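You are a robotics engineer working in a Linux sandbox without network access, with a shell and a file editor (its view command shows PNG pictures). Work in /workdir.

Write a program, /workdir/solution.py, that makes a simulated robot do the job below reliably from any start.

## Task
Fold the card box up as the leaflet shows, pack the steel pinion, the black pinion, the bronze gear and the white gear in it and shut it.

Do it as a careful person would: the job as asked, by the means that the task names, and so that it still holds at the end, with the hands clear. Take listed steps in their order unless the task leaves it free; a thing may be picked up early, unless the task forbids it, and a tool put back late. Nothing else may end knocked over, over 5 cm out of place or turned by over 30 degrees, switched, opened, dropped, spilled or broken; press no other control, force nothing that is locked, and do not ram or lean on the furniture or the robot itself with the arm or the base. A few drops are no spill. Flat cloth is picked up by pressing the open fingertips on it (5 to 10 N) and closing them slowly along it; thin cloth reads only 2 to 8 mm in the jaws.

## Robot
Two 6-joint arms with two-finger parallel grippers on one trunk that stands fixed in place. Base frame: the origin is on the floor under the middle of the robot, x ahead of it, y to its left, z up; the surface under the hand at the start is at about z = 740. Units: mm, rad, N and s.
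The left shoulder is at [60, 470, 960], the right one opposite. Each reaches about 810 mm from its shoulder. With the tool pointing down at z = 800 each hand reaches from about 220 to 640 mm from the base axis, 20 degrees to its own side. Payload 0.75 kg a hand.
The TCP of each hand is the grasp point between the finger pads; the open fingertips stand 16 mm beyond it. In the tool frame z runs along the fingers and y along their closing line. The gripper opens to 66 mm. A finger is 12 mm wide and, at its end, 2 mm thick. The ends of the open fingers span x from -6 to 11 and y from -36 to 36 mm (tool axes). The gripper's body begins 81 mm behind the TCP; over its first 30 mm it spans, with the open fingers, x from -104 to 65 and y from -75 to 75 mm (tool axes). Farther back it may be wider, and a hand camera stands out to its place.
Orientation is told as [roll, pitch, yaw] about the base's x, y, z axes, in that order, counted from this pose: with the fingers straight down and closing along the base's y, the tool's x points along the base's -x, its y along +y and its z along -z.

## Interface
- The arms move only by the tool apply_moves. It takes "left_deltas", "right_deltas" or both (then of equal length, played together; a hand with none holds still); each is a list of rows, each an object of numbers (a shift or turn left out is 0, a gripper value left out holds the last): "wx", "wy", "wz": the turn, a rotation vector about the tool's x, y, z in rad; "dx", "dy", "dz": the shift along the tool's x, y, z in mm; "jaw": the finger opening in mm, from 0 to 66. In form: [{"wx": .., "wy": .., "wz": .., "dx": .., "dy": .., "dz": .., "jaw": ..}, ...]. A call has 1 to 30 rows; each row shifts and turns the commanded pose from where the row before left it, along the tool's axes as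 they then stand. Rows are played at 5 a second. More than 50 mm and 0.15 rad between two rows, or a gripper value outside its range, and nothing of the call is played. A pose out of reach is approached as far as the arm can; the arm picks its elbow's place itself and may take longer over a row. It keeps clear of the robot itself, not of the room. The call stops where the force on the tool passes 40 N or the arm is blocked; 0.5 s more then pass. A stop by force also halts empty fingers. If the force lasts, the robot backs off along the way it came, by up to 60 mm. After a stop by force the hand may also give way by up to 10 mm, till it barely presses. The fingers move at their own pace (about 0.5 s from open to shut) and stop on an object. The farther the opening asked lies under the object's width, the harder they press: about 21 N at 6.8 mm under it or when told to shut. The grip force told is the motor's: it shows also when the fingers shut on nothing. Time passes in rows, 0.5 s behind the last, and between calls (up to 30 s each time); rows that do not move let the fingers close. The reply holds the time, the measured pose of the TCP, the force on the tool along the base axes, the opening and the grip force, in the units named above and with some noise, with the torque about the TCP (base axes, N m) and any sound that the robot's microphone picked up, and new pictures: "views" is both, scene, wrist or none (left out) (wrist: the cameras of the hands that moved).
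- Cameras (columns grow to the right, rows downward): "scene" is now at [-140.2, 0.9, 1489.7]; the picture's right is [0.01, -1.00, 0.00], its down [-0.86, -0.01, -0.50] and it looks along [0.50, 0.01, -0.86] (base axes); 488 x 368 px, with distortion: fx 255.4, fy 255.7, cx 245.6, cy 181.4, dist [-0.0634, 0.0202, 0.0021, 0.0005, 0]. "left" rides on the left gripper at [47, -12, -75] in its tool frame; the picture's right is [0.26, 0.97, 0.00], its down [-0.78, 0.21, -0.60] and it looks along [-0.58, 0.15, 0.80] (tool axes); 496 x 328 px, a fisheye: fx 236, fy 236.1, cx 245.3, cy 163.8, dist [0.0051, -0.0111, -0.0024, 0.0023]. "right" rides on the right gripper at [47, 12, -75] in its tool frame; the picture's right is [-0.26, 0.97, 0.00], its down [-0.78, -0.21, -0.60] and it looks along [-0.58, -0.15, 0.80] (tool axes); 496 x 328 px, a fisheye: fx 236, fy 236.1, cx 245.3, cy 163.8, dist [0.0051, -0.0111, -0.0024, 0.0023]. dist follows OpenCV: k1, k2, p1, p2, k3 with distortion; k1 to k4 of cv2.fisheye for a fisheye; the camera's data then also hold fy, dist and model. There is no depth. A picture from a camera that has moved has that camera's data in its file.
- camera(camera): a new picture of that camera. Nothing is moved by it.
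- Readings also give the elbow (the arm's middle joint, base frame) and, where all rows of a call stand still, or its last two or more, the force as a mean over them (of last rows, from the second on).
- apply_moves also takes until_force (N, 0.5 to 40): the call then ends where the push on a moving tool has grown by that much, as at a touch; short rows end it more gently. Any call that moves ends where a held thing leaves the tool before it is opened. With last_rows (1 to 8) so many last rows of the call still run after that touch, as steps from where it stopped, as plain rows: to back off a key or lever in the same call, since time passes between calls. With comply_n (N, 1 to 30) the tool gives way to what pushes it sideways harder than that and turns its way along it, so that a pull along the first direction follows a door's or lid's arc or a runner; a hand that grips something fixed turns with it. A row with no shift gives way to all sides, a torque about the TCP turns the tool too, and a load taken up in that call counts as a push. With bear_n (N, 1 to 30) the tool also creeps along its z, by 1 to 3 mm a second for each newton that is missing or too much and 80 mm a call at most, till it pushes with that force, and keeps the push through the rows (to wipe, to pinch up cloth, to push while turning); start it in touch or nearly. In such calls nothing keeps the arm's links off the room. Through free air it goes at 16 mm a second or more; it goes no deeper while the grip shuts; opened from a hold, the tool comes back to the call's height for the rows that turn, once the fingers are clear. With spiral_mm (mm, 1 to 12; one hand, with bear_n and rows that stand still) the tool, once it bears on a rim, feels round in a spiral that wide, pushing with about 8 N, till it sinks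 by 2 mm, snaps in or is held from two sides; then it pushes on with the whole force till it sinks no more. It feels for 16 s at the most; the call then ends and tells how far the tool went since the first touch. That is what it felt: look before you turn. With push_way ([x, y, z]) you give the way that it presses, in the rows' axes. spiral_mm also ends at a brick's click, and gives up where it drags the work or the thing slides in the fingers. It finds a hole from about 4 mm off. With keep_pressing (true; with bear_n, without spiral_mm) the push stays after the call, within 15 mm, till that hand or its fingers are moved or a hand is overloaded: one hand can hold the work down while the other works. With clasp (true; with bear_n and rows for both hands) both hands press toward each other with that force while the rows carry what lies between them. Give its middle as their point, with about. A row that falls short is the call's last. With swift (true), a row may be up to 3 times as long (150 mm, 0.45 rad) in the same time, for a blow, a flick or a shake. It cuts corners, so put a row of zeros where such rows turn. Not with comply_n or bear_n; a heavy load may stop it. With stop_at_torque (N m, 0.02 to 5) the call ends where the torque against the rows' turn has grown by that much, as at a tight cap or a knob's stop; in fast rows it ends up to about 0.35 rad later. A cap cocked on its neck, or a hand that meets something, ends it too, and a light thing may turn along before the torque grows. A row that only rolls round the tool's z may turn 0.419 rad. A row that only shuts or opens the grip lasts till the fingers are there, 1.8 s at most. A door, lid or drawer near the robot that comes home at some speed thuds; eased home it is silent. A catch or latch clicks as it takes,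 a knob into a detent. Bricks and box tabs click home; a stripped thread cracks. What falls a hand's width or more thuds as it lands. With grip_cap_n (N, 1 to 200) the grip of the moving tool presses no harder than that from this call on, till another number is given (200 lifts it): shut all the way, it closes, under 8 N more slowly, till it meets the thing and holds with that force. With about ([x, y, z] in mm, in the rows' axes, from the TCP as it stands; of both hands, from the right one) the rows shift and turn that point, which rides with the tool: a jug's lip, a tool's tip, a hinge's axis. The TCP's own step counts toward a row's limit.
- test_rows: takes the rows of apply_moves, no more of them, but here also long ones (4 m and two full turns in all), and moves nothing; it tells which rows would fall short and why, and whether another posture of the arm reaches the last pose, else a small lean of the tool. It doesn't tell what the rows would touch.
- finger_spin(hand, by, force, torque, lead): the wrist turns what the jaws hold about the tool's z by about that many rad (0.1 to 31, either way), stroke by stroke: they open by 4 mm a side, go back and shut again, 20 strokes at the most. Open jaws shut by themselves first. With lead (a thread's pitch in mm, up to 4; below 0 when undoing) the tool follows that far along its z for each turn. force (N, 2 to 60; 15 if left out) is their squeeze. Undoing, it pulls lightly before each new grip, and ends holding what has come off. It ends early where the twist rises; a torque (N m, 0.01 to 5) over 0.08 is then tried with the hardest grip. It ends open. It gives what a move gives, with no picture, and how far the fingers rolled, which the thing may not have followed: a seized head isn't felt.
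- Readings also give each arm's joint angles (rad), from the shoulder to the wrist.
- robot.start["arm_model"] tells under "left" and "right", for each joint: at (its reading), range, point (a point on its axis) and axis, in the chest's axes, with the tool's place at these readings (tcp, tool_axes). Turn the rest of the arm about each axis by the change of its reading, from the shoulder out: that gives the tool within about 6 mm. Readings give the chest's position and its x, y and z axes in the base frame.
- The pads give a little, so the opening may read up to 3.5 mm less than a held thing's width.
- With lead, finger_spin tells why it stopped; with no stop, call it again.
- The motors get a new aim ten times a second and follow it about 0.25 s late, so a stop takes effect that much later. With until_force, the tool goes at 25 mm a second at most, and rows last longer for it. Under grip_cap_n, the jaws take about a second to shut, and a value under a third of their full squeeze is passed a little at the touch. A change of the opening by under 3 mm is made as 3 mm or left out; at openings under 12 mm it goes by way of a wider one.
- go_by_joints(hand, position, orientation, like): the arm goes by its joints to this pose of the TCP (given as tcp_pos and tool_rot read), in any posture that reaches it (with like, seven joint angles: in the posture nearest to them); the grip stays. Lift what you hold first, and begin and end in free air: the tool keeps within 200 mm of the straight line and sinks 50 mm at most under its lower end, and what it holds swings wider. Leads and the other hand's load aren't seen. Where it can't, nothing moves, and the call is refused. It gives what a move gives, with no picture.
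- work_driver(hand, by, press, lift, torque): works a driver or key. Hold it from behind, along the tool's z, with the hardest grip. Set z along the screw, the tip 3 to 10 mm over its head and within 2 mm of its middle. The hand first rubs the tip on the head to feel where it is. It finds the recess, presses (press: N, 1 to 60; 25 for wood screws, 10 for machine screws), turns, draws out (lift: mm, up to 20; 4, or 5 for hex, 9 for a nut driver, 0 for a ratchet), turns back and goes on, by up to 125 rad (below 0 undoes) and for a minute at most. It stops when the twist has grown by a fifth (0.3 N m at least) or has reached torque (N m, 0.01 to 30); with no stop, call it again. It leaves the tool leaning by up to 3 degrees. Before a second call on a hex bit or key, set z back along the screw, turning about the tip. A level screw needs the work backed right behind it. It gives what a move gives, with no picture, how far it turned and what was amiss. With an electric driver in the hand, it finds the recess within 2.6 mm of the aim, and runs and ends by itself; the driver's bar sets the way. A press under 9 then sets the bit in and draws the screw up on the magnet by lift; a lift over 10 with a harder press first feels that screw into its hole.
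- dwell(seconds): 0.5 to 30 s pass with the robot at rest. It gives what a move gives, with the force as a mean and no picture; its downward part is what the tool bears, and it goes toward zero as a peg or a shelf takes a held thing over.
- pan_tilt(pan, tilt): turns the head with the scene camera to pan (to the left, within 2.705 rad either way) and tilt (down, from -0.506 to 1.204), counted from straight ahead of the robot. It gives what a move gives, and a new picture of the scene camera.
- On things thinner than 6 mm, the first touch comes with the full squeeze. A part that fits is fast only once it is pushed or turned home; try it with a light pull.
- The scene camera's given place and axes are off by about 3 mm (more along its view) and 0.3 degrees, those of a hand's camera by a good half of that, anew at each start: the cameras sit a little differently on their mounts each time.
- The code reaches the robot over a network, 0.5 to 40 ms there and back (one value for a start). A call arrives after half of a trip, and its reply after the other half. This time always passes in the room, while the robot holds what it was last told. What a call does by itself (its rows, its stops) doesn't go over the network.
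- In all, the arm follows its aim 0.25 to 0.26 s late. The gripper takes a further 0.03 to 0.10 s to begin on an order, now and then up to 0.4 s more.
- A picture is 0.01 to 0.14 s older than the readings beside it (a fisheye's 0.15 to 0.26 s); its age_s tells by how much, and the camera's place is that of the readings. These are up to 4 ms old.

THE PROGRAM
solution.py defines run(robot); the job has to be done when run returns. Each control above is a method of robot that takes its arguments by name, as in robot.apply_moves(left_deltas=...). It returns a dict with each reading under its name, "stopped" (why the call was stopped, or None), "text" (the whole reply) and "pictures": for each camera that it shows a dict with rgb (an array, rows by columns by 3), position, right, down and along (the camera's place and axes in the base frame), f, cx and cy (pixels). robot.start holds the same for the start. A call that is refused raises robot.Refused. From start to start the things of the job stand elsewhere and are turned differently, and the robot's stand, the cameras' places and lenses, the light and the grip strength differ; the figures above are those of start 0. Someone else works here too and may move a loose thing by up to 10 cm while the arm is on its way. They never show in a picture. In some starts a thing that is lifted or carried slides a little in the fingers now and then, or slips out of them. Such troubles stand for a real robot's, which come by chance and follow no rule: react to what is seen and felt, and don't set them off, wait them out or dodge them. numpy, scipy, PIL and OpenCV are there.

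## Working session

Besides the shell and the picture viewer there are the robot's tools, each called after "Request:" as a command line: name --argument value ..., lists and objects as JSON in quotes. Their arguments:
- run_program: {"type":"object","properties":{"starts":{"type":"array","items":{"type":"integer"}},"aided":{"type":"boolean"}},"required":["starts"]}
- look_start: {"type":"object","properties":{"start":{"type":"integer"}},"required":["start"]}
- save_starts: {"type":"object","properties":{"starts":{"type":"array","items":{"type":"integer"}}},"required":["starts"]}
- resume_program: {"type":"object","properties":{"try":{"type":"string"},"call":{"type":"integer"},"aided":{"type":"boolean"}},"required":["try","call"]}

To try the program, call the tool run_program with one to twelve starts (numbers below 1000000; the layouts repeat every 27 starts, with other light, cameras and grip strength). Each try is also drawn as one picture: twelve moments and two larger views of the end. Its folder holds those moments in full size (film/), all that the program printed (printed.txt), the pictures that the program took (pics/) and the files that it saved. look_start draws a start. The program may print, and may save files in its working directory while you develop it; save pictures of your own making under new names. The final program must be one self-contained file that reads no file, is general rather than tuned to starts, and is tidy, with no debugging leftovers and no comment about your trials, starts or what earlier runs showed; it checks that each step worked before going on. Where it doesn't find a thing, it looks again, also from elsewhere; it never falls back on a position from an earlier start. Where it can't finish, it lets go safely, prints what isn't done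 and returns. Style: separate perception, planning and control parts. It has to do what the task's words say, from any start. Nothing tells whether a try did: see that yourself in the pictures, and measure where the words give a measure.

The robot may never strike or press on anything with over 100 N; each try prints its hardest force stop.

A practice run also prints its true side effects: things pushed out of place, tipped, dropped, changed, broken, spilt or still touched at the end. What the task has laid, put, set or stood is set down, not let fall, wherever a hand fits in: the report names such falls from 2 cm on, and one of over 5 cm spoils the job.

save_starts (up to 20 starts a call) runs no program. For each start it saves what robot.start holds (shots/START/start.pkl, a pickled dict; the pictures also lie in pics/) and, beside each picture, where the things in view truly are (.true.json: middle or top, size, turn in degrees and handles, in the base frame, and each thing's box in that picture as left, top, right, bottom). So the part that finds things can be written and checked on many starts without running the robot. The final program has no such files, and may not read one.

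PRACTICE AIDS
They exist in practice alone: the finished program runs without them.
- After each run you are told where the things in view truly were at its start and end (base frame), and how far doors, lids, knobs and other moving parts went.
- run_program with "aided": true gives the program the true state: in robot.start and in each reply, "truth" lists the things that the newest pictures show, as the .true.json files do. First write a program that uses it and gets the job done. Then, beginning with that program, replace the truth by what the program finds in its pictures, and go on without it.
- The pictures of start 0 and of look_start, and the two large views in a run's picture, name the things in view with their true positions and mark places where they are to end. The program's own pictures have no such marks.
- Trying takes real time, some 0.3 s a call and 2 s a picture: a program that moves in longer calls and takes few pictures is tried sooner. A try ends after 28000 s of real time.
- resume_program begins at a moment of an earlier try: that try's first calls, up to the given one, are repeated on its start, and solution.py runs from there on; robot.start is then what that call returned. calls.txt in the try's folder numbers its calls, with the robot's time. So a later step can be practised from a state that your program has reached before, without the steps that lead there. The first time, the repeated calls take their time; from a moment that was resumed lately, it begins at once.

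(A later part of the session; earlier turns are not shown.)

```bash
cd /workdir && cat dev/dbg.py && cat build.py && cat lg.sh
```

```text
# ---- dev helpers
import pickle, json, os, time, sys, traceback
np.set_printoptions(precision=1, suppress=True, linewidth=200)
TRUE_NAMES={'front':'front wall','rim':'wall top','inner':'inner wall','back':'back wall','lid':'lid','flap':'lid flap','far side':'right side','near side':'left side','far wing':'right lid wing','near wing':'left lid wing','far back ear':'right back ear','near back ear':'left back ear','far front ear':'right front ear','near front ear':'left front ear'}
SHORT={'front':'Fr','rim':'Rim','inner':'In','back':'Bk','lid':'Lid','flap':'Fl','far side':'fS','near side':'nS','far wing':'fW','near wing':'nW','far back ear':'fB','near back ear':'nB','far front ear':'fF','near front ear':'nF'}
GEARS=('steel pinion','black pinion','bronze gear','white gear')
DRY=False
def ints(v): return '('+','.join('%.0f'%x for x in v).replace('-0,','0,').replace('-0)','0)')+')'
class Spy:
    """counts calls, keeps the truth, writes log.txt"""
    def __init__(s, robot, n=0):
        s.r=robot; s.n=n; s.start=robot.start; s.Refused=robot.Refused; s.truth={}; s.fresh=set(); s.note(robot.start); s.job=None
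        s.f=open('log.txt','w'); s.last={}; s.pics=0; s.joints=[]; s.gauge=np.eye(4)
    def log(s,*a): print(*a,file=s.f,flush=True)
    def note(s, r):
        s.t=r.get('t',getattr(s,'t',0))
        if 'truth' in r:
            s.fresh=set()
            for t in r['truth']: s.truth[t['name']]=t; s.fresh.add(t['name'])
    def where(s):
        f=sys._getframe(2); o=[]
        while f:
            if isinstance(f.f_locals.get('self'),Job) and f.f_code.co_name not in('attempt','do','fold','<lambda>'): o.append('%s:%d'%(f.f_code.co_name,f.f_lineno))
            f=f.f_back
        return '<'.join(o[:2])
    def true_box(s):
        return s.gauge@table_frame(*s.place())
    def __getattr__(s, name):
        f=getattr(s.r,name)
        def g(**k):
            w=s.where(); r=f(**k); s.n+=1; s.note(r); job=s.job
            extra=[l for l in r['text'].split('\n') if not l.startswith(('t:','left_','right_','chest','head','truth','stops so far','left joints allow','right joints allow'))] if name!='camera' else []
            if name=='camera': s.pics+=1; name_='pic %s'%k['camera']
            else: name_=name if name!='apply_moves' else ''
            o='#%d %s %s'%(s.n,w,name_)
            P=s.true_box() if 'card box' in s.truth else job.box.pose if job.box is not None else np.eye(4)
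            for h in HANDS:
                a=job.rig.arms[h]
                if h+'_deltas' in k or (name=='dwell' and a.pose[2,3]<TABLE+160):
                    q=inverse(h,read_pose(r,h)); inv=np.linalg.inv(P); t=apply(inv@forward(h,q,a.flaws),(TIP_X,0,TIP)); g=apply(inv@a.target,(TIP_X,0,TIP))
                    o+=' %s%s e%s F%s j%.0f'%(h[0].upper(),ints(t),ints(t-g),ints(r[h+'_ft_force']),r[h+'_opening'])
                    s.joints.append(dict(n=s.n,hand=h,name=name,where=w,q=q,before=a.q.copy(),cmd=inverse(h,a.aim),goal=a.goal.copy(),lead=a.lead.copy(),bias=a.bias.copy(),push=a.push.copy(),rows=len(k.get(h+'_deltas',[])),force=r[h+'_ft_force']))
            print(o,s.changes(),' | '.join(extra)[:130],file=s.f,flush=True)
            return r
        return g
    def angles(s):
        return {k:s.truth['card box '+v]['now'] for k,v in TRUE_NAMES.items() if 'card box '+v in s.truth}
    def place(s):
        t=s.truth['card box']; c=np.array(t['centre'][:2]); yaw=np.radians(t['yaw'])
        A=[(0,0)];B=[c]
        for n,p in (('front wall',(0,-81.5)),('back wall',(0,81.5)),('left side',(-81.5,0)),('right side',(81.5,0))):
            if 'card box '+n in s.fresh: A.append(p); B.append(s.truth['card box '+n]['pivot'][:2])
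        if len(A)>2:
            A=np.array(A,float);B=np.array(B,float);a,b=A-A.mean(0),B-B.mean(0); yaw=np.arctan2((a[:,0]*b[:,1]-a[:,1]*b[:,0]).sum(),(a*b).sum())
            c=B.mean(0)-turn(EZ*yaw)[:2,:2]@A.mean(0)
        return vec(*c,yaw)
    def state(s):
        if 'card box' not in s.truth: return {}
        t=s.truth['card box']; p=s.place()
        o={'box':(p[0],p[1],np.degrees(p[2]),t.get('tilt',0))}
        o.update({SHORT[k]:(v,) for k,v in s.angles().items()})
        o.update({g[:2]:(*s.truth[g]['centre'],s.truth[g].get('tilt',0)) for g in GEARS if g in s.truth})
        return o
    def changes(s):
        o=[]
        for k,v in s.state().items():
            if k not in s.last or np.abs(np.subtract(v,s.last[k])).max()>=1.5: s.last[k]=v; o.append(k+(ints(v) if len(v)>1 else '=%.0f'%v))
        return ' '.join(o)
class Traced(Job):
    def __init__(s,robot):
        super().__init__(robot); robot.job=s; s.spy=robot; s.counts={}
    def save(s,name):
        d={k:v for k,v in s.__dict__.items() if k not in('rig','spy','scene','box','counts')}
        pickle.dump(dict(n=s.spy.n,job=d,box=(s.box.place,s.box.angles),arms={h:dict(a.__dict__) for h,a in s.rig.arms.items()},
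            rig={k:v for k,v in s.rig.__dict__.items() if k not in('robot','arms','reply')},truth=s.spy.truth,gauge=s.spy.gauge),open('state_%03d.pkl'%s.spy.n,'wb'))
        s.spy.log('== %d t%.0f %s'%(s.spy.n,s.spy.t,name))
    def load(s,st):
        s.__dict__.update(st['job']); s.box=Box(*st['box']); s.rig.__dict__.update(st['rig']); s.spy.truth={**st['truth'],**s.spy.truth}; s.spy.gauge=st['gauge']
        for h,a in s.rig.arms.items(): a.__dict__.update(st['arms'][h])
    def attempt(s,name,action,done,*a,**k):
        def traced():
            s.save(name); s.counts[name]=s.counts.get(name,0)+1
            if name==STOP_AT or s.counts[name]>(MOST+5 if 'gears' in name else MOST): raise KeyboardInterrupt
            try: action()
            except Failure as e: s.spy.log('!! ',e); raise
        super().attempt(name,traced,done,*a,**k)
    def look(s,unsure=None):
        before=s.box; shots=[]; pic=s.rig.picture; err=None
        s.rig.picture=lambda *a,**k:(shots.append(pic(*a,**k)),seen.update({n:s.spy.truth[n] for n in s.spy.fresh}),shots[-1])[2]; seen={}
        try: super().look(unsure)
        except Failure as e: err=e
        finally: del s.rig.picture
        true=s.spy.angles(); fresh={k:v for k,v in true.items() if 'card box '+TRUE_NAMES[k] in seen}; b=s.box; o='   LOOK (%.0f,%.0f,%.1f)'%(*b.place[:2],np.degrees(b.place[2])); place=None
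        if true:
            if (s.spy.gauge==np.eye(4)).all(): s.spy.gauge=b.pose@np.linalg.inv(table_frame(*s.spy.place())); o+=' gauge%s'%ints(10*(b.place-s.spy.place())*(1,1,57))
            T=s.spy.true_box(); place=vec(*T[:2,3],np.arctan2(T[1,0],T[0,0])); d=b.place-place; o+=' err(%.1f,%.1f,%.1f)'%(*d[:2],np.degrees(d[2]))
        s.spy.log(o,' '.join('%s=%.0f%s'%(SHORT[k],v,'[%+.0f%s]'%(v-true[k],'' if k in fresh else '?') if k in true and abs(v-true[k])>3 else '') for k,v in b.angles.items() if abs(v)>0.5 or abs(true.get(k,0))>3),err or '')
        gears={g:apply(s.spy.gauge,s.spy.truth[g]['centre']) for g in GEARS if g in s.spy.truth}
        pickle.dump(dict(views=[{k:v for k,v in x.__dict__.items() if k in('pose','focal','centre','dist','fisheye','rgb','name','q','given')} for x in shots],gains=s.rig.gains,before=(before.place,before.angles),unsure=unsure,place=place,true=true,fresh=list(fresh),gears=gears,doing=s.doing),open('look_%03d.pkl'%s.spy.n,'wb'))
        if USE_TRUTH: s.box=Box(place if np.abs(d*(1,1,100)).max()>3 else b.place,{**before.angles,**(unsure or {}),**fresh})
        elif err: raise err
USE_TRUTH=False
STOP_AT=None; MOST=3
def script(job):
    if STATE: job.look(); job.fold(); job.pack(); job.close()
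    else: job.do()
def run(robot):
    import base64
    st=pickle.loads(base64.b64decode(STATE)) if STATE else None
    spy=Spy(robot,st['n'] if st else 0); job=Traced(spy); t0=time.time()
    if st: job.load(st)
    try: script(job); print('DONE')
    except KeyboardInterrupt: print('stopped at',job.doing)
    except (Failure,robot.Refused) as e: print('Not done:',job.doing,e); job.give_up()
    except Exception: print(traceback.format_exc()[-900:])
    spy.log('end'); pickle.dump(spy.joints,open('joints.pkl','wb'))
    if job.box is not None: job.save('end')
    print('calls',spy.n,'pics',spy.pics,'t %.0f real %.0f'%(spy.t,time.time()-t0),{k.split(' ',1)[1]:v for k,v in job.counts.items() if v>1})

def hand_cloud(jaw):
    P=[]
    def box(x0,x1,y0,y1,z0,z1,s=8):
        g=[np.linspace(a,b,max(2,int(abs(b-a)/s)+1)) for a,b in((x0,x1),(y0,y1),(z0,z1))]
        G=np.stack(np.meshgrid(*g,indexing='ij'),-1); m=np.zeros(G.shape[:3],bool); m[[0,-1]]=1; m[:,[0,-1]]=1; m[:,:,[0,-1]]=1; P.append(G[m])
    for z in np.linspace(16,-75,24):
        x0=np.interp(-z,[-16,52],[0,-30]); x1=np.interp(-z,[-16,52],[9,28]); yi=np.interp(-z,[-16,55],[0,5]); yo=np.interp(-z,[-16,30,55],[2,21,25])
        for s in (1,-1): box(x0,x1,s*(jaw/2+yi),s*(jaw/2+yo),z,z,6)
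    box(-30,20,-76,76,-75,-125); box(-104,-45,-25,25,-88,-132); box(38,62,-25,25,-71,-92); box(-35,35,-35,35,-125,-230); box(-70,-30,-20,20,-110,-140)
    return np.vstack(P)
#!/usr/bin/env python3
# build.py [exp.py [state.pkl]] : concatenates src (+ dev helpers and an experiment) into solution.py
import sys,glob,base64,pickle
s=''.join(open(f).read() for f in sorted(glob.glob('/workdir/src/*.py')))
if len(sys.argv)>1:
    s+='\n\n'+open('/workdir/dev/dbg.py').read()
    if len(sys.argv)>2:
        b=open(sys.argv[2],'rb').read(); s+='\nSTATE=%r\n'%base64.b64encode(b); print('resume at call',pickle.loads(b)['n'])
    else: s+='\nSTATE=None\n'
    s+=open(sys.argv[1]).read()
compile(s,'solution.py','exec'); open('/workdir/solution.py','w').write(s)
#!/bin/bash
# lg.sh run from to : compact log between call numbers
awk -v a=$2 -v b=$3 '/^#/{n=substr($1,2)+0} n>=a&&n<=b' runs/$1*/log.txt | sed -E 's/(left|right) joints allow a turn about the tool.s z of: \[[^]]*\]( \| )?//g; s/<[a-z_]+:[0-9]+//; s/the commanded pose is now.*//; s/ +$//' | grep -v "pic scene$" | cut -c1-190
```

```bash
cd /workdir && cat dev/dry.py; ls runs | tail -20; ls runs/057_start0 | head -80; cat mont.py; cat tmp/crop.py
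```

```text
# offline kinematic dry run: python3 dev/dry.py [filter] [x y yaw]
import sys,glob,pickle,functools
exec(''.join(open(f).read() for f in sorted(glob.glob('/workdir/src/*.py')))); exec(open('/workdir/dev/dbg.py').read())
DRY=True; STATE=None; hand_cloud=functools.lru_cache(None)(hand_cloud)
ONLY=sys.argv[1] if len(sys.argv)>1 else ''
def arm_cloud(h,q,jaw):
    T=forward(h,q); C=hand_cloud(round(jaw/4)*4); P=apply(T,C); w=T[:3,3]-200*T[:3,2]
    r=turn(EZ*-side_of(h)*q[0])@turn(EY*q[1]); e=shoulder(h)+r@vec(59.5,0,300)
    u=unit(e-w); a=unit(np.cross(u,EZ)); b=np.cross(u,a); s=np.arange(0,300,15)[:,None,None]; t=(np.arange(8)*np.pi/4)[None,:,None]
    F=(w+u*s+32*(a*np.cos(t)+b*np.sin(t))).reshape(-1,3)
    return np.vstack([P,F]),np.r_[C[:,2],np.full(len(F),-300)]
def panel_gap(box,P):
    out={}; Fr=box.panel_frames()
    for n,(_,_,_,o) in PANELS.items():
        L=apply(np.linalg.inv(box.pose@Fr[n]),P); o=np.array(o); lo,hi=np.r_[o.min(0),0],np.r_[o.max(0),CARD]
        out[n]=np.linalg.norm(np.maximum(0,np.maximum(lo-L,L-hi)),axis=1)
    return out
class DryRig(Rig):
    def __init__(s):
        super().__init__(type('R',(),dict(start=pickle.load(open('/workdir/shots/0/start.pkl','rb')),n=0))()); s.time=0; s.calls=0
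        for a in s.arms.values():
            def aim_for(q,push,a=a,f=a.aim_for):
                r=f(q,push); a.q=q.copy(); a.trace=getattr(a,'trace',[])+[q.copy()]; return r
            a.aim_for=aim_for
    def _send(s,rows):
        n=max(len(getattr(s.arms[h],'trace',[])) for h in rows); m=len(next(iter(rows.values()))); s.time+=m/5+0.6; s.calls+=1
        log=[{h:((a.trace[k],rows[h][min(m-1,k*m//n)]['jaw']) if h in rows else (a.q,a.jaw)) for h,a in s.arms.items()} for k in range(n)]
        for h in rows:
            if not all(0<=r['jaw']<=66 for r in rows[h]) or len(rows[h])>30: print('BAD ROWS',len(rows[h]),max(r['jaw'] for r in rows[h]))
        for a in s.arms.values(): a.trace=[]; a.opening=max(a.jaw,20 if s.gear else 0)
        s.reply=dict(stopped=None,text='')
        f=sys._getframe(1); o=[]
        while f:
            if isinstance(f.f_locals.get('self'),Job) and f.f_code.co_name not in('attempt','do','fold','<lambda>'): o.append('%s:%d'%(f.f_code.co_name,f.f_lineno))
            f=f.f_back
        if ONLY not in s.job.doing: return
        box=s.job.shown or s.job.box
        hh=pl=tb=999; reach=0; near={}; q4=[9,0]; roll=0; leaf=0
        for row in log:
            C={h:arm_cloud(h,*row[h]) for h in HANDS}
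            hh=min(hh,cKDTree(C['left'][0]).query(C['right'][0],distance_upper_bound=60)[0].min())
            for h in rows:
                P,z=C[h]
                pl=min(pl,np.maximum(P[:,0]-165,P[:,2]-845).min()); tb=min(tb,P[z<-30,2].min()-740); q=row[h][0]
                T=forward(h,q); reach=max(reach,stretch(h,T)); q4=[min(q4[0],q[4]),max(q4[1],q[4])]; roll=max(roll,abs(q[3]),abs(q[5])); leaf=max(leaf,P[:,0].max())
                for n,d in panel_gap(box,P).items():
                    for part,m in (('t',z>-20),('B',z<=-20)):
                        if d[m].min()<(4 if part=='t' else 10): k=h[0]+part+':'+SHORT.get(n,n); near[k]=min(near.get(k,99),d[m].min())
        bad=[t for t,c in (('hands %.0f'%hh,hh<25),('plate %.0f'%pl,pl<15),('table %.0f'%tb,tb<12),('reach %.0f'%reach,reach>585),('q4 %.2f-%.2f'%tuple(q4),q4[0]<.4 or q4[1]>2.1),('roll %.2f'%roll,roll>2.8),('xmax %.0f'%leaf,leaf>620)) if c]
        if bad or near: print('  ','<'.join(o[:2]),' '.join(bad),'|',' '.join('%s=%.0f'%kv for kv in near.items()))
    gear=False
    def wait(s,t): s.time+=t
    def turn_head(s,*a): pass
    def picture(s,n,path=None):
        if path: s.play({n:path},300,rest=3)
class DryJob(Job):
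    def __init__(s): 
        Job.__init__(s,type('R',(),dict(start=pickle.load(open('/workdir/shots/0/start.pkl','rb'))))()); s.rig=DryRig(); s.rig.job=s; s.shown=None
    def attempt(s,name,action,done,*a):
        s.doing=name; s.unsure={}; print(name,'t %.0f calls %d'%(s.rig.time,s.rig.calls))
        try: action()
        except Failure as e: print('FAILURE',e)
        s.shown=s.box.folded(s.unsure); s.let_go(); s.look(s.unsure); s.shown=None
    def look(s,unsure=None):
        s.box=s.box.folded(unsure or {})
        if any('side' in n or 'ear' in n for n in unsure or {}): s.inspect((0,70*(1 if s.box.place[1]>0 else -1),0))
    def clear_gears(s): pass
if __name__=='__main__':
    J=DryJob(); J.box=Box((float(sys.argv[2]),float(sys.argv[3]),np.radians(float(sys.argv[4]))) if len(sys.argv)>2 else (381,28,0))
    J.doing='survey'; J.rig.go({h:[home(h)] for h in HANDS})
    for h in HANDS:
        for p in survey_poses(h,J.box): J.rig.go({h:[p]},300)
        J.rig.go({h:[home(h)]},300)
    J.fold()
    for g in ((540,400),(500,-420),(540,330),(550,-330)):
        g=vec(*g); find_gears=lambda v,b:[g]; J.sort_gears=lambda v:([],[g]); J.rig.gear=True; J.packed=getattr(J,'packed',[])
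        J.attempt('packing',J.pack_one,None)
    J.rig.gear=False; J.close(); print('t %.0f calls %d'%(J.rig.time,J.rig.calls))
046_start0
047_start0
048_start0
049_start0
050_start0
051_start0
052_start0
053_start0
054_start0
054_start13
054_start17
054_start2
055_start0
056_start0
056_start11
056_start5
057_start0
057_start11
057_start20
057_start5
calls.txt
film
film.png
joints.pkl
log.txt
look_048.pkl
look_053.pkl
look_070.pkl
look_084.pkl
look_100.pkl
look_109.pkl
look_126.pkl
look_135.pkl
look_170.pkl
look_179.pkl
look_210.pkl
look_219.pkl
look_247.pkl
look_256.pkl
look_285.pkl
look_322.pkl
look_332.pkl
look_342.pkl
look_352.pkl
look_363.pkl
pics
printed.txt
solution.py
state_048.pkl
state_053.pkl
state_070.pkl
state_084.pkl
state_100.pkl
state_109.pkl
state_170.pkl
state_210.pkl
state_247.pkl
state_285.pkl
state_322.pkl
state_332.pkl
state_342.pkl
state_352.pkl
state_363.pkl
import sys, cv2, numpy as np, os
# usage: mont.py out cols scale rot180(0/1) files...
out=sys.argv[1]; cols=int(sys.argv[2]); s=float(sys.argv[3]); rot=int(sys.argv[4])
ims=[]
for f in sys.argv[5:]:
    im=cv2.imread(f)
    if rot and ('left' in os.path.basename(f) or 'right' in os.path.basename(f)): im=im[::-1,::-1]
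    im=cv2.resize(im,None,fx=s,fy=s,interpolation=cv2.INTER_CUBIC if s>1 else cv2.INTER_AREA)
    cv2.putText(im,os.path.basename(f)[:-4],(3,14),0,0.5,(0,255,255),1)
    ims.append(im)
H=max(i.shape[0] for i in ims); W=max(i.shape[1] for i in ims)
ims=[cv2.copyMakeBorder(i,0,H-i.shape[0],0,W-i.shape[1],0) for i in ims]
while len(ims)%cols: ims.append(ims[0]*0)
cv2.imwrite(out,np.vstack([np.hstack(ims[r*cols:r*cols+cols]) for r in range(len(ims)//cols)]))
import sys,cv2,numpy as np,os
# crop.py out cols scale x0 y0 x1 y1 files
out=sys.argv[1]; cols=int(sys.argv[2]); s=float(sys.argv[3]); x0,y0,x1,y1=map(int,sys.argv[4:8]); ims=[]
for f in sys.argv[8:]:
    im=cv2.resize(cv2.imread(f)[y0:y1,x0:x1],None,fx=s,fy=s,interpolation=cv2.INTER_CUBIC); cv2.putText(im,os.path.basename(f)[:-4],(3,14),0,0.5,(0,255,255),1); ims.append(im)
while len(ims)%cols: ims.append(ims[0]*0)
cv2.imwrite(out,np.vstack([np.hstack(ims[r*cols:r*cols+cols]) for r in range(len(ims)//cols)]))
```

```bash
cd /workdir && ./lg.sh 057_start0 135 335
```

```text
   LOOK (407,43,0.4) err(-0.9,0.6,0.0)
#136 fold_side:1230  R(-60,-130,99) e(0,0,-1) F(-7,-8,-1) j66
#137 hold:1050  L(-4,15,16) e(-4,-1,0) F(-7,7,4) j0
#138 hold:1052  L(-5,15,6) e(-4,-2,-1) F(-8,7,9) j0
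#139 hold:1053  L(-5,15,6) e(1,-1,-0) F(-3,4,10) j0
#140 pry:1193  R(-113,-4,20) e(-1,-1,-2) F(-4,-8,3) j66
#141 pry:1193  R(-111,-4,20) e(0,-1,-1) F(2,5,-4) j66
#142 pry:1194  R(-111,-4,9) e(1,-1,-4) F(3,7,13) j66
#143 pry:1196  L(-12,16,6) e(-1,1,0) F(12,-5,-2) j0 box(404,46,0,0)
#144 pry:1199  L(-16,16,6) e(-4,1,-1) F(7,0,10) j0 R(-103,-6,9) e(0,0,-0) F(-23,-16,15) j66
#145 pry:1201  R(-103,-6,9) e(0,0,-2) F(-10,5,-4) j66
#146 pry:1201  R(-103,-6,9) e(1,-1,-5) F(-14,1,-7) j66
#147 pry:1201  R(-103,-7,11) e(1,-1,-7) F(-14,-2,-8) j66 box(406,47,1,0) nS=2
#148 pry:1201  R(-102,-7,13) e(2,-2,-9) F(-13,-2,-8) j66 nS=5
#149 pry:1201  R(-103,-7,15) e(3,-3,-9) F(-13,-3,-8) j66 box(408,47,2,0) nS=7
#150 pry:1201  R(-102,-7,16) e(3,-3,-10) F(-13,-4,-9) j66
#151 pry:1201  R(-102,-7,19) e(4,-3,-8) F(-8,9,-8) j66 box(410,48,2,0) nS=11
#152 pry:1201  R(-102,-7,21) e(4,-3,-9) F(-9,7,-8) j66 nS=13
#153 pry:1201  R(-101,-7,22) e(4,-3,-9) F(-9,7,-8) j66 nS=15
#154 pry:1201  R(-101,-7,24) e(5,-3,-9) F(-9,5,-8) j66 box(411,49,3,0) nS=17
#155 pry:1201  R(-100,-8,27) e(5,-3,-8) F(-13,-2,-8) j66 nS=20
#156 pry:1207 dwell L(-24,15,6) e(-4,2,-1) F(9,1,11) j0 R(-99,-7,31) e(7,-3,-5) F(-10,0,-6) j66 nS=24
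#157 pry:1211  L(-24,15,6) e(-3,2,-1) F(0,2,11) j0 R(-104,-5,29) e(2,2,-1) F(8,12,-5) j66 box(413,50,3,0) nS=8
#158 pry:1213  R(-105,-27,9) e(1,-2,-6) F(2,4,7) j66
#159 fold_side:1234  L(-26,15,6) e(1,3,-0) F(15,-5,9) j0 R(-89,-28,39) e(10,-2,0) F(-10,-3,-6) j66 box(416,53,4,0) nS=42
#160 fold_side:1238  L(-25,15,6) e(3,4,-0) F(10,-2,10) j0 R(-40,-35,37) e(1,0,5) F(-17,-12,19) j28 box(418,55,6,0) nS=135
#161 fold_side:1239 dwell L(-26,15,6) e(3,4,-0) F(8,0,11) j0 R(-38,-35,36) e(3,1,4) F(-14,-9,17) j28 nS=137 nB=-4 nF=-4
#162 fold_side:1241  R(-75,-28,94) e(1,1,-3) F(1,-2,-6) j50 nS=80 nB=-1 nF=-1
#163 let_go:1062  R(-76,-28,95) e(1,2,-1) F(-1,-1,-5) j64
#164 let_go:1064  R(-175,-557,170) e(0,1,-0) F(-8,4,-3) j64
#165 let_go:1062  L(-27,12,8) e(-2,1,2) F(-1,2,-1) j14 box(414,55,6,0)
#166 let_go:1064  L(-67,477,168) e(2,0,-2) F(10,2,-0) j66
#168 inspect:1021  L(-68,44,188) e(2,-1,-0) F(-12,12,-2) j66
#169 inspect:1021 pic left
#170 inspect:1022  L(-68,476,168) e(0,-1,-2) F(10,2,1) j66
   LOOK (413,53,6.2) err(-0.0,0.8,0.8) Fl=1 nS=78 nW=1 nB=-1 nF=-1
== 170 t306 folding the far side up
#171 drag:1085  L(-3,199,12) e(-1,-1,-4) F(2,-2,4) j0 R(1,-135,17) e(0,-1,1) F(3,2,4) j0
#172 drag:1086  L(-4,200,4) e(-1,-1,-2) F(1,1,13) j0 R(-1,-135,6) e(-1,-1,-0) F(-2,-2,9) j0
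#173 drag:1094  L(-6,192,4) e(1,2,-0) F(-7,10,9) j0 R(-7,-145,6) e(0,0,0) F(9,6,-1) j0 box(362,-68,1,0)
#174 drag:1095  L(-4,190,34) e(1,-1,0) F(3,-3,-7) j0 R(-8,-144,36) e(-1,0,-0) F(4,2,-6) j0
#175 let_go:1062  L(-5,190,35) e(0,0,0) F(3,-4,-6) j14
#176 let_go:1064  L(-55,592,169) e(1,0,-1) F(11,1,0) j66
#177 let_go:1062  R(-7,-145,37) e(-1,0,1) F(4,2,-5) j14
#178 let_go:1064  R(-62,-448,173) e(0,1,3) F(10,-3,1) j66
   LOOK (359,-70,0.5) err(-0.3,0.2,0.1) nS=80 nF=-1
#180 fold_side:1230  R(61,-130,99) e(1,0,-1) F(-11,-4,1) j66
#181 hold:1050  L(-2,22,13) e(-2,5,-3) F(-7,10,4) j0
#182 hold:1052  L(-1,19,6) e(-1,2,-1) F(-4,7,10) j0
#183 hold:1053  L(-1,19,6) e(0,0,0) F(-2,4,9) j0
#184 pry:1193  R(107,-4,23) e(-2,1,-1) F(-2,-2,3) j66
#185 pry:1193  R(111,-5,23) e(1,0,-1) F(6,5,-6) j66
#186 pry:1194  R(111,-6,12) e(2,-1,-3) F(-2,0,10) j66
#187 pry:1196  L(1,20,6) e(-2,0,0) F(-12,8,10) j0 box(368,-70,1,0)
#188 pry:1199  L(2,20,5) e(1,0,-1) F(-12,2,24) j0 R(104,-7,12) e(1,0,-0) F(23,8,4) j66
#189 pry:1201  R(104,-7,13) e(0,-2,-1) F(11,-1,-6) j66
#190 pry:1201  R(104,-7,16) e(0,-2,-1) F(16,2,-6) j66 fS=5
#191 pry:1201  R(104,-7,19) e(0,-2,-2) F(23,5,-7) j66 fS=8
#192 pry:1201  R(103,-7,23) e(0,-2,-2) F(26,7,-7) j66 fS=12
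#193 pry:1201  R(102,-7,26) e(0,-2,-1) F(30,10,-5) j66 fS=15
#194 pry:1201  R(102,-7,29) e(0,-2,-0) F(28,9,-4) j66 fS=18
#195 pry:1201  R(101,-7,31) e(0,-2,0) F(20,4,-4) j66 fS=21
#196 pry:1207 dwell L(2,20,5) e(0,-1,-1) F(-12,3,25) j0 R(100,-7,33) e(-1,-2,2) F(14,0,-2) j66 fS=23
#197 pry:1211  L(2,20,5) e(0,-1,-1) F(-6,5,19) j0 R(109,-6,35) e(2,1,2) F(-16,-10,3) j66 fS=8
#198 pry:1213  R(108,-27,13) e(1,-2,-4) F(3,3,4) j66
#199 fold_side:1234  L(2,20,5) e(0,0,-0) F(-8,1,23) j0 R(93,-27,38) e(-3,-3,-2) F(22,4,-4) j66 fS=38
#200 fold_side:1238  L(2,19,5) e(0,0,0) F(-1,2,24) j0 R(37,-28,35) e(2,0,3) F(15,8,6) j28 box(367,-70,0,0) fS=142 fB=-15 fF=-15
#201 fold_side:1239 dwell L(2,19,5) e(-1,0,0) F(-1,2,23) j0 R(36,-29,34) e(-1,-1,2) F(9,2,6) j27 fS=145 fB=-24 fF=-24
#202 fold_side:1241  R(73,-24,97) e(1,1,-1) F(-1,0,-7) j50 fS=84 fB=-9 fF=-9
#203 let_go:1062  R(73,-24,98) e(1,1,-0) F(4,3,-5) j64
#204 let_go:1064  R(-55,-446,173) e(2,2,3) F(10,-2,-1) j64
#205 let_go:1062  L(-1,20,6) e(0,-1,1) F(-6,8,4) j14 box(370,-71,0,0)
#206 let_go:1064  L(-73,591,169) e(2,-1,-1) F(9,1,-1) j66
#208 inspect:1021  R(-64,-36,186) e(1,1,-2) F(-8,-11,-3) j64
#209 inspect:1021 pic right
#210 inspect:1022  R(-64,-446,172) e(-1,2,2) F(9,-2,-0) j64
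   LOOK (368,-73,-0.0) err(0.4,0.1,0.6) Fl=1 fS=83 fB=-9 fF=-9 nS=78 nW=1 nB=-1 nF=-1
== 210 t398 folding the front ears in
#211 drag:1085  L(-3,201,13) e(-1,1,-3) F(0,0,4) j0 R(1,-134,17) e(-1,1,1) F(2,1,4) j0
#212 drag:1086  L(-2,200,4) e(0,0,-2) F(4,-1,13) j0 R(2,-134,6) e(0,0,-0) F(1,-2,12) j0
#213 drag:1094  L(-2,202,4) e(2,-1,1) F(6,-7,1) j0 R(2,-133,6) e(2,-2,0) F(-9,-10,13) j0 box(379,-46,0,0)
#214 drag:1095  L(-3,204,32) e(0,1,-1) F(5,-3,-6) j0 R(2,-129,34) e(1,3,-1) F(3,1,-6) j0
#215 let_go:1062  L(-3,204,33) e(0,1,-1) F(4,-4,-6) j14
#216 let_go:1064  L(-83,567,171) e(0,0,1) F(9,3,-0) j66
#217 let_go:1062  R(3,-127,38) e(2,4,2) F(3,2,-6) j14
#218 let_go:1064  R(-71,-472,172) e(0,1,2) F(10,-2,-0) j66
   LOOK (376,-47,-0.2) err(-0.0,0.4,0.4) Fl=1 fS=83 fB=-9 fF=-9 nS=79 nB=-1 nF=-1
#220 hold:1050  L(-2,44,17) e(-1,3,1) F(0,0,4) j0
#221 hold:1052  L(-2,43,5) e(-2,3,-2) F(-9,12,10) j0
#222 hold:1053  L(-2,43,5) e(0,0,-1) F(5,-5,21) j0
#223 fold_ears:1267  R(-31,-139,99) e(-2,0,-1) F(-8,-7,0) j66
#224 fold_ears:1268  R(-86,-122,30) e(1,1,-1) F(-1,-1,5) j44
#225 twist:1250  R(-83,-123,30) e(4,0,-1) F(0,-2,3) j3 nS=77 nF=4
#226 twist:1251  R(-59,-41,31) e(0,-1,-2) F(-4,-13,4) j2 nS=87 nF=147
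#227 twist:1251  R(-59,-41,31) e(0,0,-2) F(-4,-13,5) j2
#228 twist:1252 dwell L(-2,43,5) e(0,1,-1) F(0,0,24) j0 R(-58,-41,31) e(-1,0,-2) F(-3,-11,7) j2
#229 twist:1253  R(-37,-80,33) e(0,1,-2) F(6,10,-5) j2 nF=88
#230 twist:1254  R(-36,-81,33) e(1,-1,-2) F(6,7,-6) j26 nS=80
#231 fold_ears:1270  R(-41,-80,93) e(1,1,-1) F(0,-1,-5) j26
#232 fold_ears:1267  R(32,-140,99) e(0,0,-1) F(-10,-7,-0) j26
#233 fold_ears:1268  R(93,-121,30) e(0,0,-1) F(3,1,4) j44
#234 twist:1250  R(90,-122,27) e(-3,-1,-4) F(-2,-1,7) j5 fS=80 fF=-3
#235 twist:1251  R(60,-41,30) e(1,0,-3) F(-14,-13,0) j2 fS=85 fF=147
#236 twist:1252 dwell L(-2,43,5) e(0,1,-1) F(-1,2,25) j0 R(61,-41,30) e(2,0,-3) F(-9,-9,2) j2 box(378,-44,0,0)
#237 twist:1253  R(41,-80,32) e(1,0,-3) F(9,8,-8) j2 fF=88
#238 twist:1254  R(40,-81,33) e(0,-1,-2) F(12,10,-5) j26
#239 fold_ears:1270  R(43,-80,93) e(-2,-1,-2) F(-1,0,-6) j26
#240 let_go:1062  R(42,-81,93) e(-2,-1,-1) F(1,2,-6) j40
#241 let_go:1064  R(-68,-475,173) e(-1,-1,3) F(9,-1,-2) j66
#242 let_go:1062  L(-6,43,6) e(0,-1,0) F(-9,10,6) j14 box(381,-46,0,0)
#243 let_go:1064  L(-85,565,170) e(1,-2,0) F(9,2,-1) j66
#245 inspect:1021  R(-65,-37,188) e(1,1,1) F(-10,-12,-3) j66
#246 inspect:1021 pic right
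#247 inspect:1022  R(-75,-471,173) e(-2,2,3) F(10,-1,0) j66
   LOOK (379,-48,-0.5) err(-0.2,-0.1,0.1) Fl=1 fS=84 fB=-9 fF=83[-3] nS=79 nW=1 nB=-1 nF=83[-4]
== 247 t495 folding the back ears in
#248 drag:1085  L(-3,200,15) e(-2,0,-1) F(2,-1,3) j0 R(0,-135,15) e(-2,0,-1) F(3,1,3) j0
#249 drag:1086  L(-2,201,4) e(-1,2,-2) F(-3,5,13) j0 R(0,-135,6) e(0,0,-0) F(2,-2,14) j0
#250 drag:1094  L(-4,208,4) e(1,0,0) F(9,-5,-1) j0 R(-2,-130,6) e(1,-1,0) F(-10,-11,11) j0 box(380,42,1,0) fF=86 nF=87
#251 drag:1095  L(-6,210,32) e(0,2,-2) F(2,-2,-8) j0 R(1,-128,35) e(1,0,-0) F(2,2,-6) j0
#252 let_go:1062  L(-7,210,33) e(0,2,-2) F(1,0,-7) j14
#253 let_go:1064  L(-81,480,170) e(2,-1,-0) F(9,0,0) j66
#254 let_go:1062  R(1,-127,38) e(2,1,2) F(6,5,-4) j14
#255 let_go:1064  R(-71,-558,173) e(1,1,3) F(9,-1,-1) j66
   LOOK (377,38,-0.3) err(-1.3,0.3,0.3) Fr=1 fS=83 fB=-9 fF=86 nS=80 nF=87
#257 hold:1050  R(-3,-44,12) e(-2,-4,-4) F(-5,-6,4) j0
#258 hold:1052  R(-2,-43,7) e(0,-1,0) F(-9,-11,11) j0
#259 hold:1053  R(-2,-43,7) e(0,0,-0) F(-5,-7,26) j0 box(380,43,0,0)
#260 fold_ears:1267  L(-33,141,98) e(0,3,-2) F(-7,7,-1) j66
#261 fold_ears:1268  L(-91,123,28) e(0,2,-2) F(1,-2,5) j46
#262 fold_ears:1268  L(-90,121,32) e(0,0,1) F(0,2,-8) j46
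#263 twist:1250  L(-86,120,34) e(4,-1,3) F(5,-3,-4) j3 nS=76 nB=7
#264 twist:1251  L(-63,42,35) e(-2,3,2) F(-13,26,16) j2 nS=84 nB=149
#265 twist:1251  L(-64,42,35) e(-2,3,2) F(-12,25,15) j2
#266 twist:1252 dwell L(-63,42,35) e(-2,2,2) F(-10,21,16) j2 R(-2,-43,7) e(1,0,-1) F(-2,-6,27) j0
#267 twist:1253  L(-43,79,38) e(-1,0,3) F(0,-4,-0) j2 nB=90
#268 twist:1254  L(-40,80,38) e(2,2,3) F(2,-3,-2) j26 nS=80 nB=88
#269 fold_ears:1270  L(-44,78,92) e(2,1,-3) F(0,1,-6) j26
#270 fold_ears:1267  L(27,138,97) e(0,0,-3) F(-10,8,1) j26
#271 fold_ears:1268  L(89,120,30) e(1,-1,-0) F(4,-1,4) j44
#272 twist:1250  L(86,121,30) e(-1,-1,-1) F(3,-2,10) j4 fS=81 fB=-1
#273 twist:1251  L(61,45,32) e(7,5,-1) F(-9,14,5) j2 box(382,43,0,0) fS=87 fB=147
#274 twist:1252 dwell L(61,45,32) e(8,4,-1) F(-6,10,4) j2 R(-2,-43,7) e(2,0,-0) F(-2,-4,27) j0
#275 twist:1253  L(42,80,33) e(7,3,-1) F(16,-11,-6) j2 fB=88
#276 twist:1254  L(38,80,33) e(3,2,-2) F(10,-9,-4) j26 fS=85
#277 fold_ears:1270  L(41,79,91) e(2,1,-4) F(0,-1,-7) j26
#278 let_go:1062  L(42,79,93) e(3,1,-2) F(8,-6,-4) j40
#279 let_go:1064  L(-82,479,170) e(2,0,-0) F(10,2,-2) j66
#280 let_go:1062  R(0,-40,10) e(2,3,3) F(-7,-7,8) j12 box(380,44,0,0) fS=79 nS=77 fF=88
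#281 let_go:1064  R(-71,-560,173) e(1,2,3) F(10,-2,1) j66
#283 inspect:1021  L(-66,36,187) e(0,0,-1) F(-11,13,-2) j66 nS=76 fF=85 nF=83
#284 inspect:1021 pic left
#285 inspect:1022  L(-81,477,170) e(2,-1,-0) F(10,2,1) j66
   LOOK (378,41,-0.3) err(-0.2,0.1,0.3) Fr=1 In=1 fS=78 fB=86 fF=85 nS=75 nW=1 nB=86 nF=87[+3]
== 285 t594 raising the front wall
#286 hold:1050  L(-6,23,12) e(-5,3,-4) F(-5,6,4) j0
#287 hold:1052  L(-5,23,5) e(-4,1,-2) F(-8,9,12) j0 box(380,42,0,0)
#288 hold:1053  L(-5,23,5) e(0,0,-0) F(-7,8,12) j0
#289 pry:1193  R(-12,-168,21) e(-5,-2,-1) F(-7,-6,4) j66
#290 pry:1193  R(-4,-163,25) e(4,3,3) F(-10,-6,3) j66
#291 pry:1193  R(-8,-167,21) e(0,-1,-1) F(0,0,1) j66
#292 pry:1194  R(-9,-168,10) e(-1,-3,-3) F(-2,-2,12) j65
#293 pry:1196  L(-4,18,5) e(1,1,0) F(-2,9,10) j0 box(381,37,0,0)
#294 pry:1199  L(-4,18,5) e(0,-1,-1) F(-2,11,24) j0 R(-9,-163,10) e(0,-1,-0) F(1,-13,13) j66
#295 pry:1201  R(-9,-163,10) e(0,-1,-2) F(5,-8,-3) j66
#296 pry:1201  R(-9,-163,10) e(0,-1,-5) F(7,-8,-6) j66
#297 pry:1201  R(-9,-163,13) e(0,-2,-6) F(-1,-13,-8) j66 Fr=2
#298 pry:1201  R(-10,-163,15) e(0,-2,-8) F(-1,-15,-8) j66
#299 pry:1201  R(-9,-163,17) e(0,-3,-8) F(6,-12,-7) j66 Fr=3
#300 pry:1201  R(-9,-162,19) e(1,-3,-8) F(4,-12,-6) j66 Rim=2 In=2
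#301 pry:1201  R(-9,-161,22) e(1,-2,-7) F(1,-15,-5) j66 Rim=5 In=5
#302 pry:1201  R(-8,-160,26) e(2,-2,-5) F(2,-13,-5) j66 Fr=-0 Rim=9 In=9
#303 pry:1201  R(-9,-160,28) e(1,-2,-4) F(-3,-18,-4) j66
#304 pry:1201  R(-9,-159,30) e(2,-3,-4) F(-1,-17,-4) j66 Rim=11 In=12
#305 pry:1201  R(-9,-158,33) e(2,-3,-4) F(-4,-17,-3) j66
#306 pry:1201  R(-9,-157,34) e(2,-3,-4) F(-4,-19,-2) j66 Rim=13 In=14
#307 pry:1201  R(-9,-155,38) e(2,-3,-3) F(-4,-19,-0) j66 In=17
#308 pry:1201  R(-10,-152,42) e(1,0,-0) F(0,-13,0) j66 In=25
#309 pry:1201  R(-11,-141,47) e(0,9,3) F(-3,-9,-2) j66 In=41
#310 pry:1207 dwell L(-5,18,5) e(0,-1,-1) F(-2,11,24) j0 R(-11,-138,50) e(0,12,5) F(1,-4,-2) j66 Fr=2 In=44
#311 pry:1211  L(-5,18,5) e(0,-1,-1) F(-3,5,22) j0 R(-10,-167,47) e(0,0,-2) F(11,8,-5) j66 Fr=0 Rim=1 In=22
#312 pry:1213  R(-12,-169,10) e(-1,-2,-6) F(-2,-1,7) j66
#313 raise_front:1284  R(-1,-180,19) e(1,0,-1) F(2,2,2) j40
#314 raise_front:1285  R(-1,-137,49) e(1,-2,-4) F(-2,-4,-8) j40 Fr=16 Rim=7 In=33
#315 raise_front:1286  R(0,-31,98) e(3,0,2) F(-9,-13,1) j40 Fr=93 Rim=9 In=36 fF=106 nF=102
#316 raise_front:1287 dwell L(-5,18,5) e(0,0,0) F(-2,4,22) j0 R(0,-30,98) e(2,0,2) F(-6,-9,2) j40 fF=107
#317 raise_front:1288  R(-2,-100,136) e(1,3,-2) F(0,0,-6) j40 Fr=52 Rim=1 In=23 fF=87 nF=87
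#318 let_go:1062  R(-2,-100,136) e(1,3,-1) F(0,-1,-6) j54
#319 let_go:1064  R(-78,-552,171) e(-2,2,1) F(9,0,-0) j66
#320 let_go:1062  L(-8,18,5) e(0,-3,1) F(-8,9,7) j14 box(385,35,0,0)
#321 let_go:1064  L(-89,486,171) e(0,0,1) F(10,3,0) j66
   LOOK (383,34,0.1) err(0.4,0.7,0.7) Fr=48[-3?] Rim=13[+12?] In=13[-10] fS=78 fB=86 fF=85 nS=75 nB=88 nF=83[-4?]
== 322 t659 rolling the inner wall over
#323 hold:1050  L(-3,23,12) e(-3,3,-4) F(-2,3,4) j0 box(384,36,0,0)
#324 hold:1052  L(-3,23,5) e(-2,1,-2) F(-6,9,12) j0 box(385,35,0,0)
#325 hold:1053  L(-3,23,5) e(0,0,-0) F(-1,3,24) j0
#326 roll_front:1300  R(-1,-172,57) e(-1,2,1) F(-8,-7,3) j66
#327 roll_front:1301  R(0,-81,54) e(1,-5,43) F(5,3,5) j65 Fr=98 Rim=31 In=43 fS=75 nS=74 fF=136 nF=128 stopped in row 18 (right hand): the force on the tool passed its limit at 40 N (the rea
!!  the move was stopped: stopped in row 18 (right hand): the force on the tool passed its limit at 40 N (the readings are from after the stop);
#328 let_go:1062  R(0,-80,54) e(1,0,0) F(4,3,3) j65 fF=132
#329 let_go:1064  R(-89,-550,170) e(-6,2,0) F(10,-2,-1) j66 Fr=55 Rim=13 In=24 fF=86 nF=87
#330 let_go:1062  L(4,16,18) e(8,-8,13) F(2,-3,-7) j14 box(387,34,1,0)
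#331 let_go:1064  L(-84,483,175) e(-1,-6,5) F(11,1,0) j66
   LOOK (387,32,0.9) err(1.5,0.5,0.5) Fr=38[-16?] Rim=65[+52?] In=96[+72?] fS=77 fW=-1 fB=86 fF=84 nS=76 nB=88 nF=83[-4?]
== 332 t686 pressing the tabs home
#333 seat_tabs:1319  R(4,-73,75) e(2,4,9) F(-1,-2,3) j20
#334 seat_tabs:1319  R(4,-78,67) e(1,0,1) F(-13,-16,1) j20
#335 seat_tabs:1320  R(1,-81,51) e(-1,-3,-9) F(-11,-12,2) j20
```

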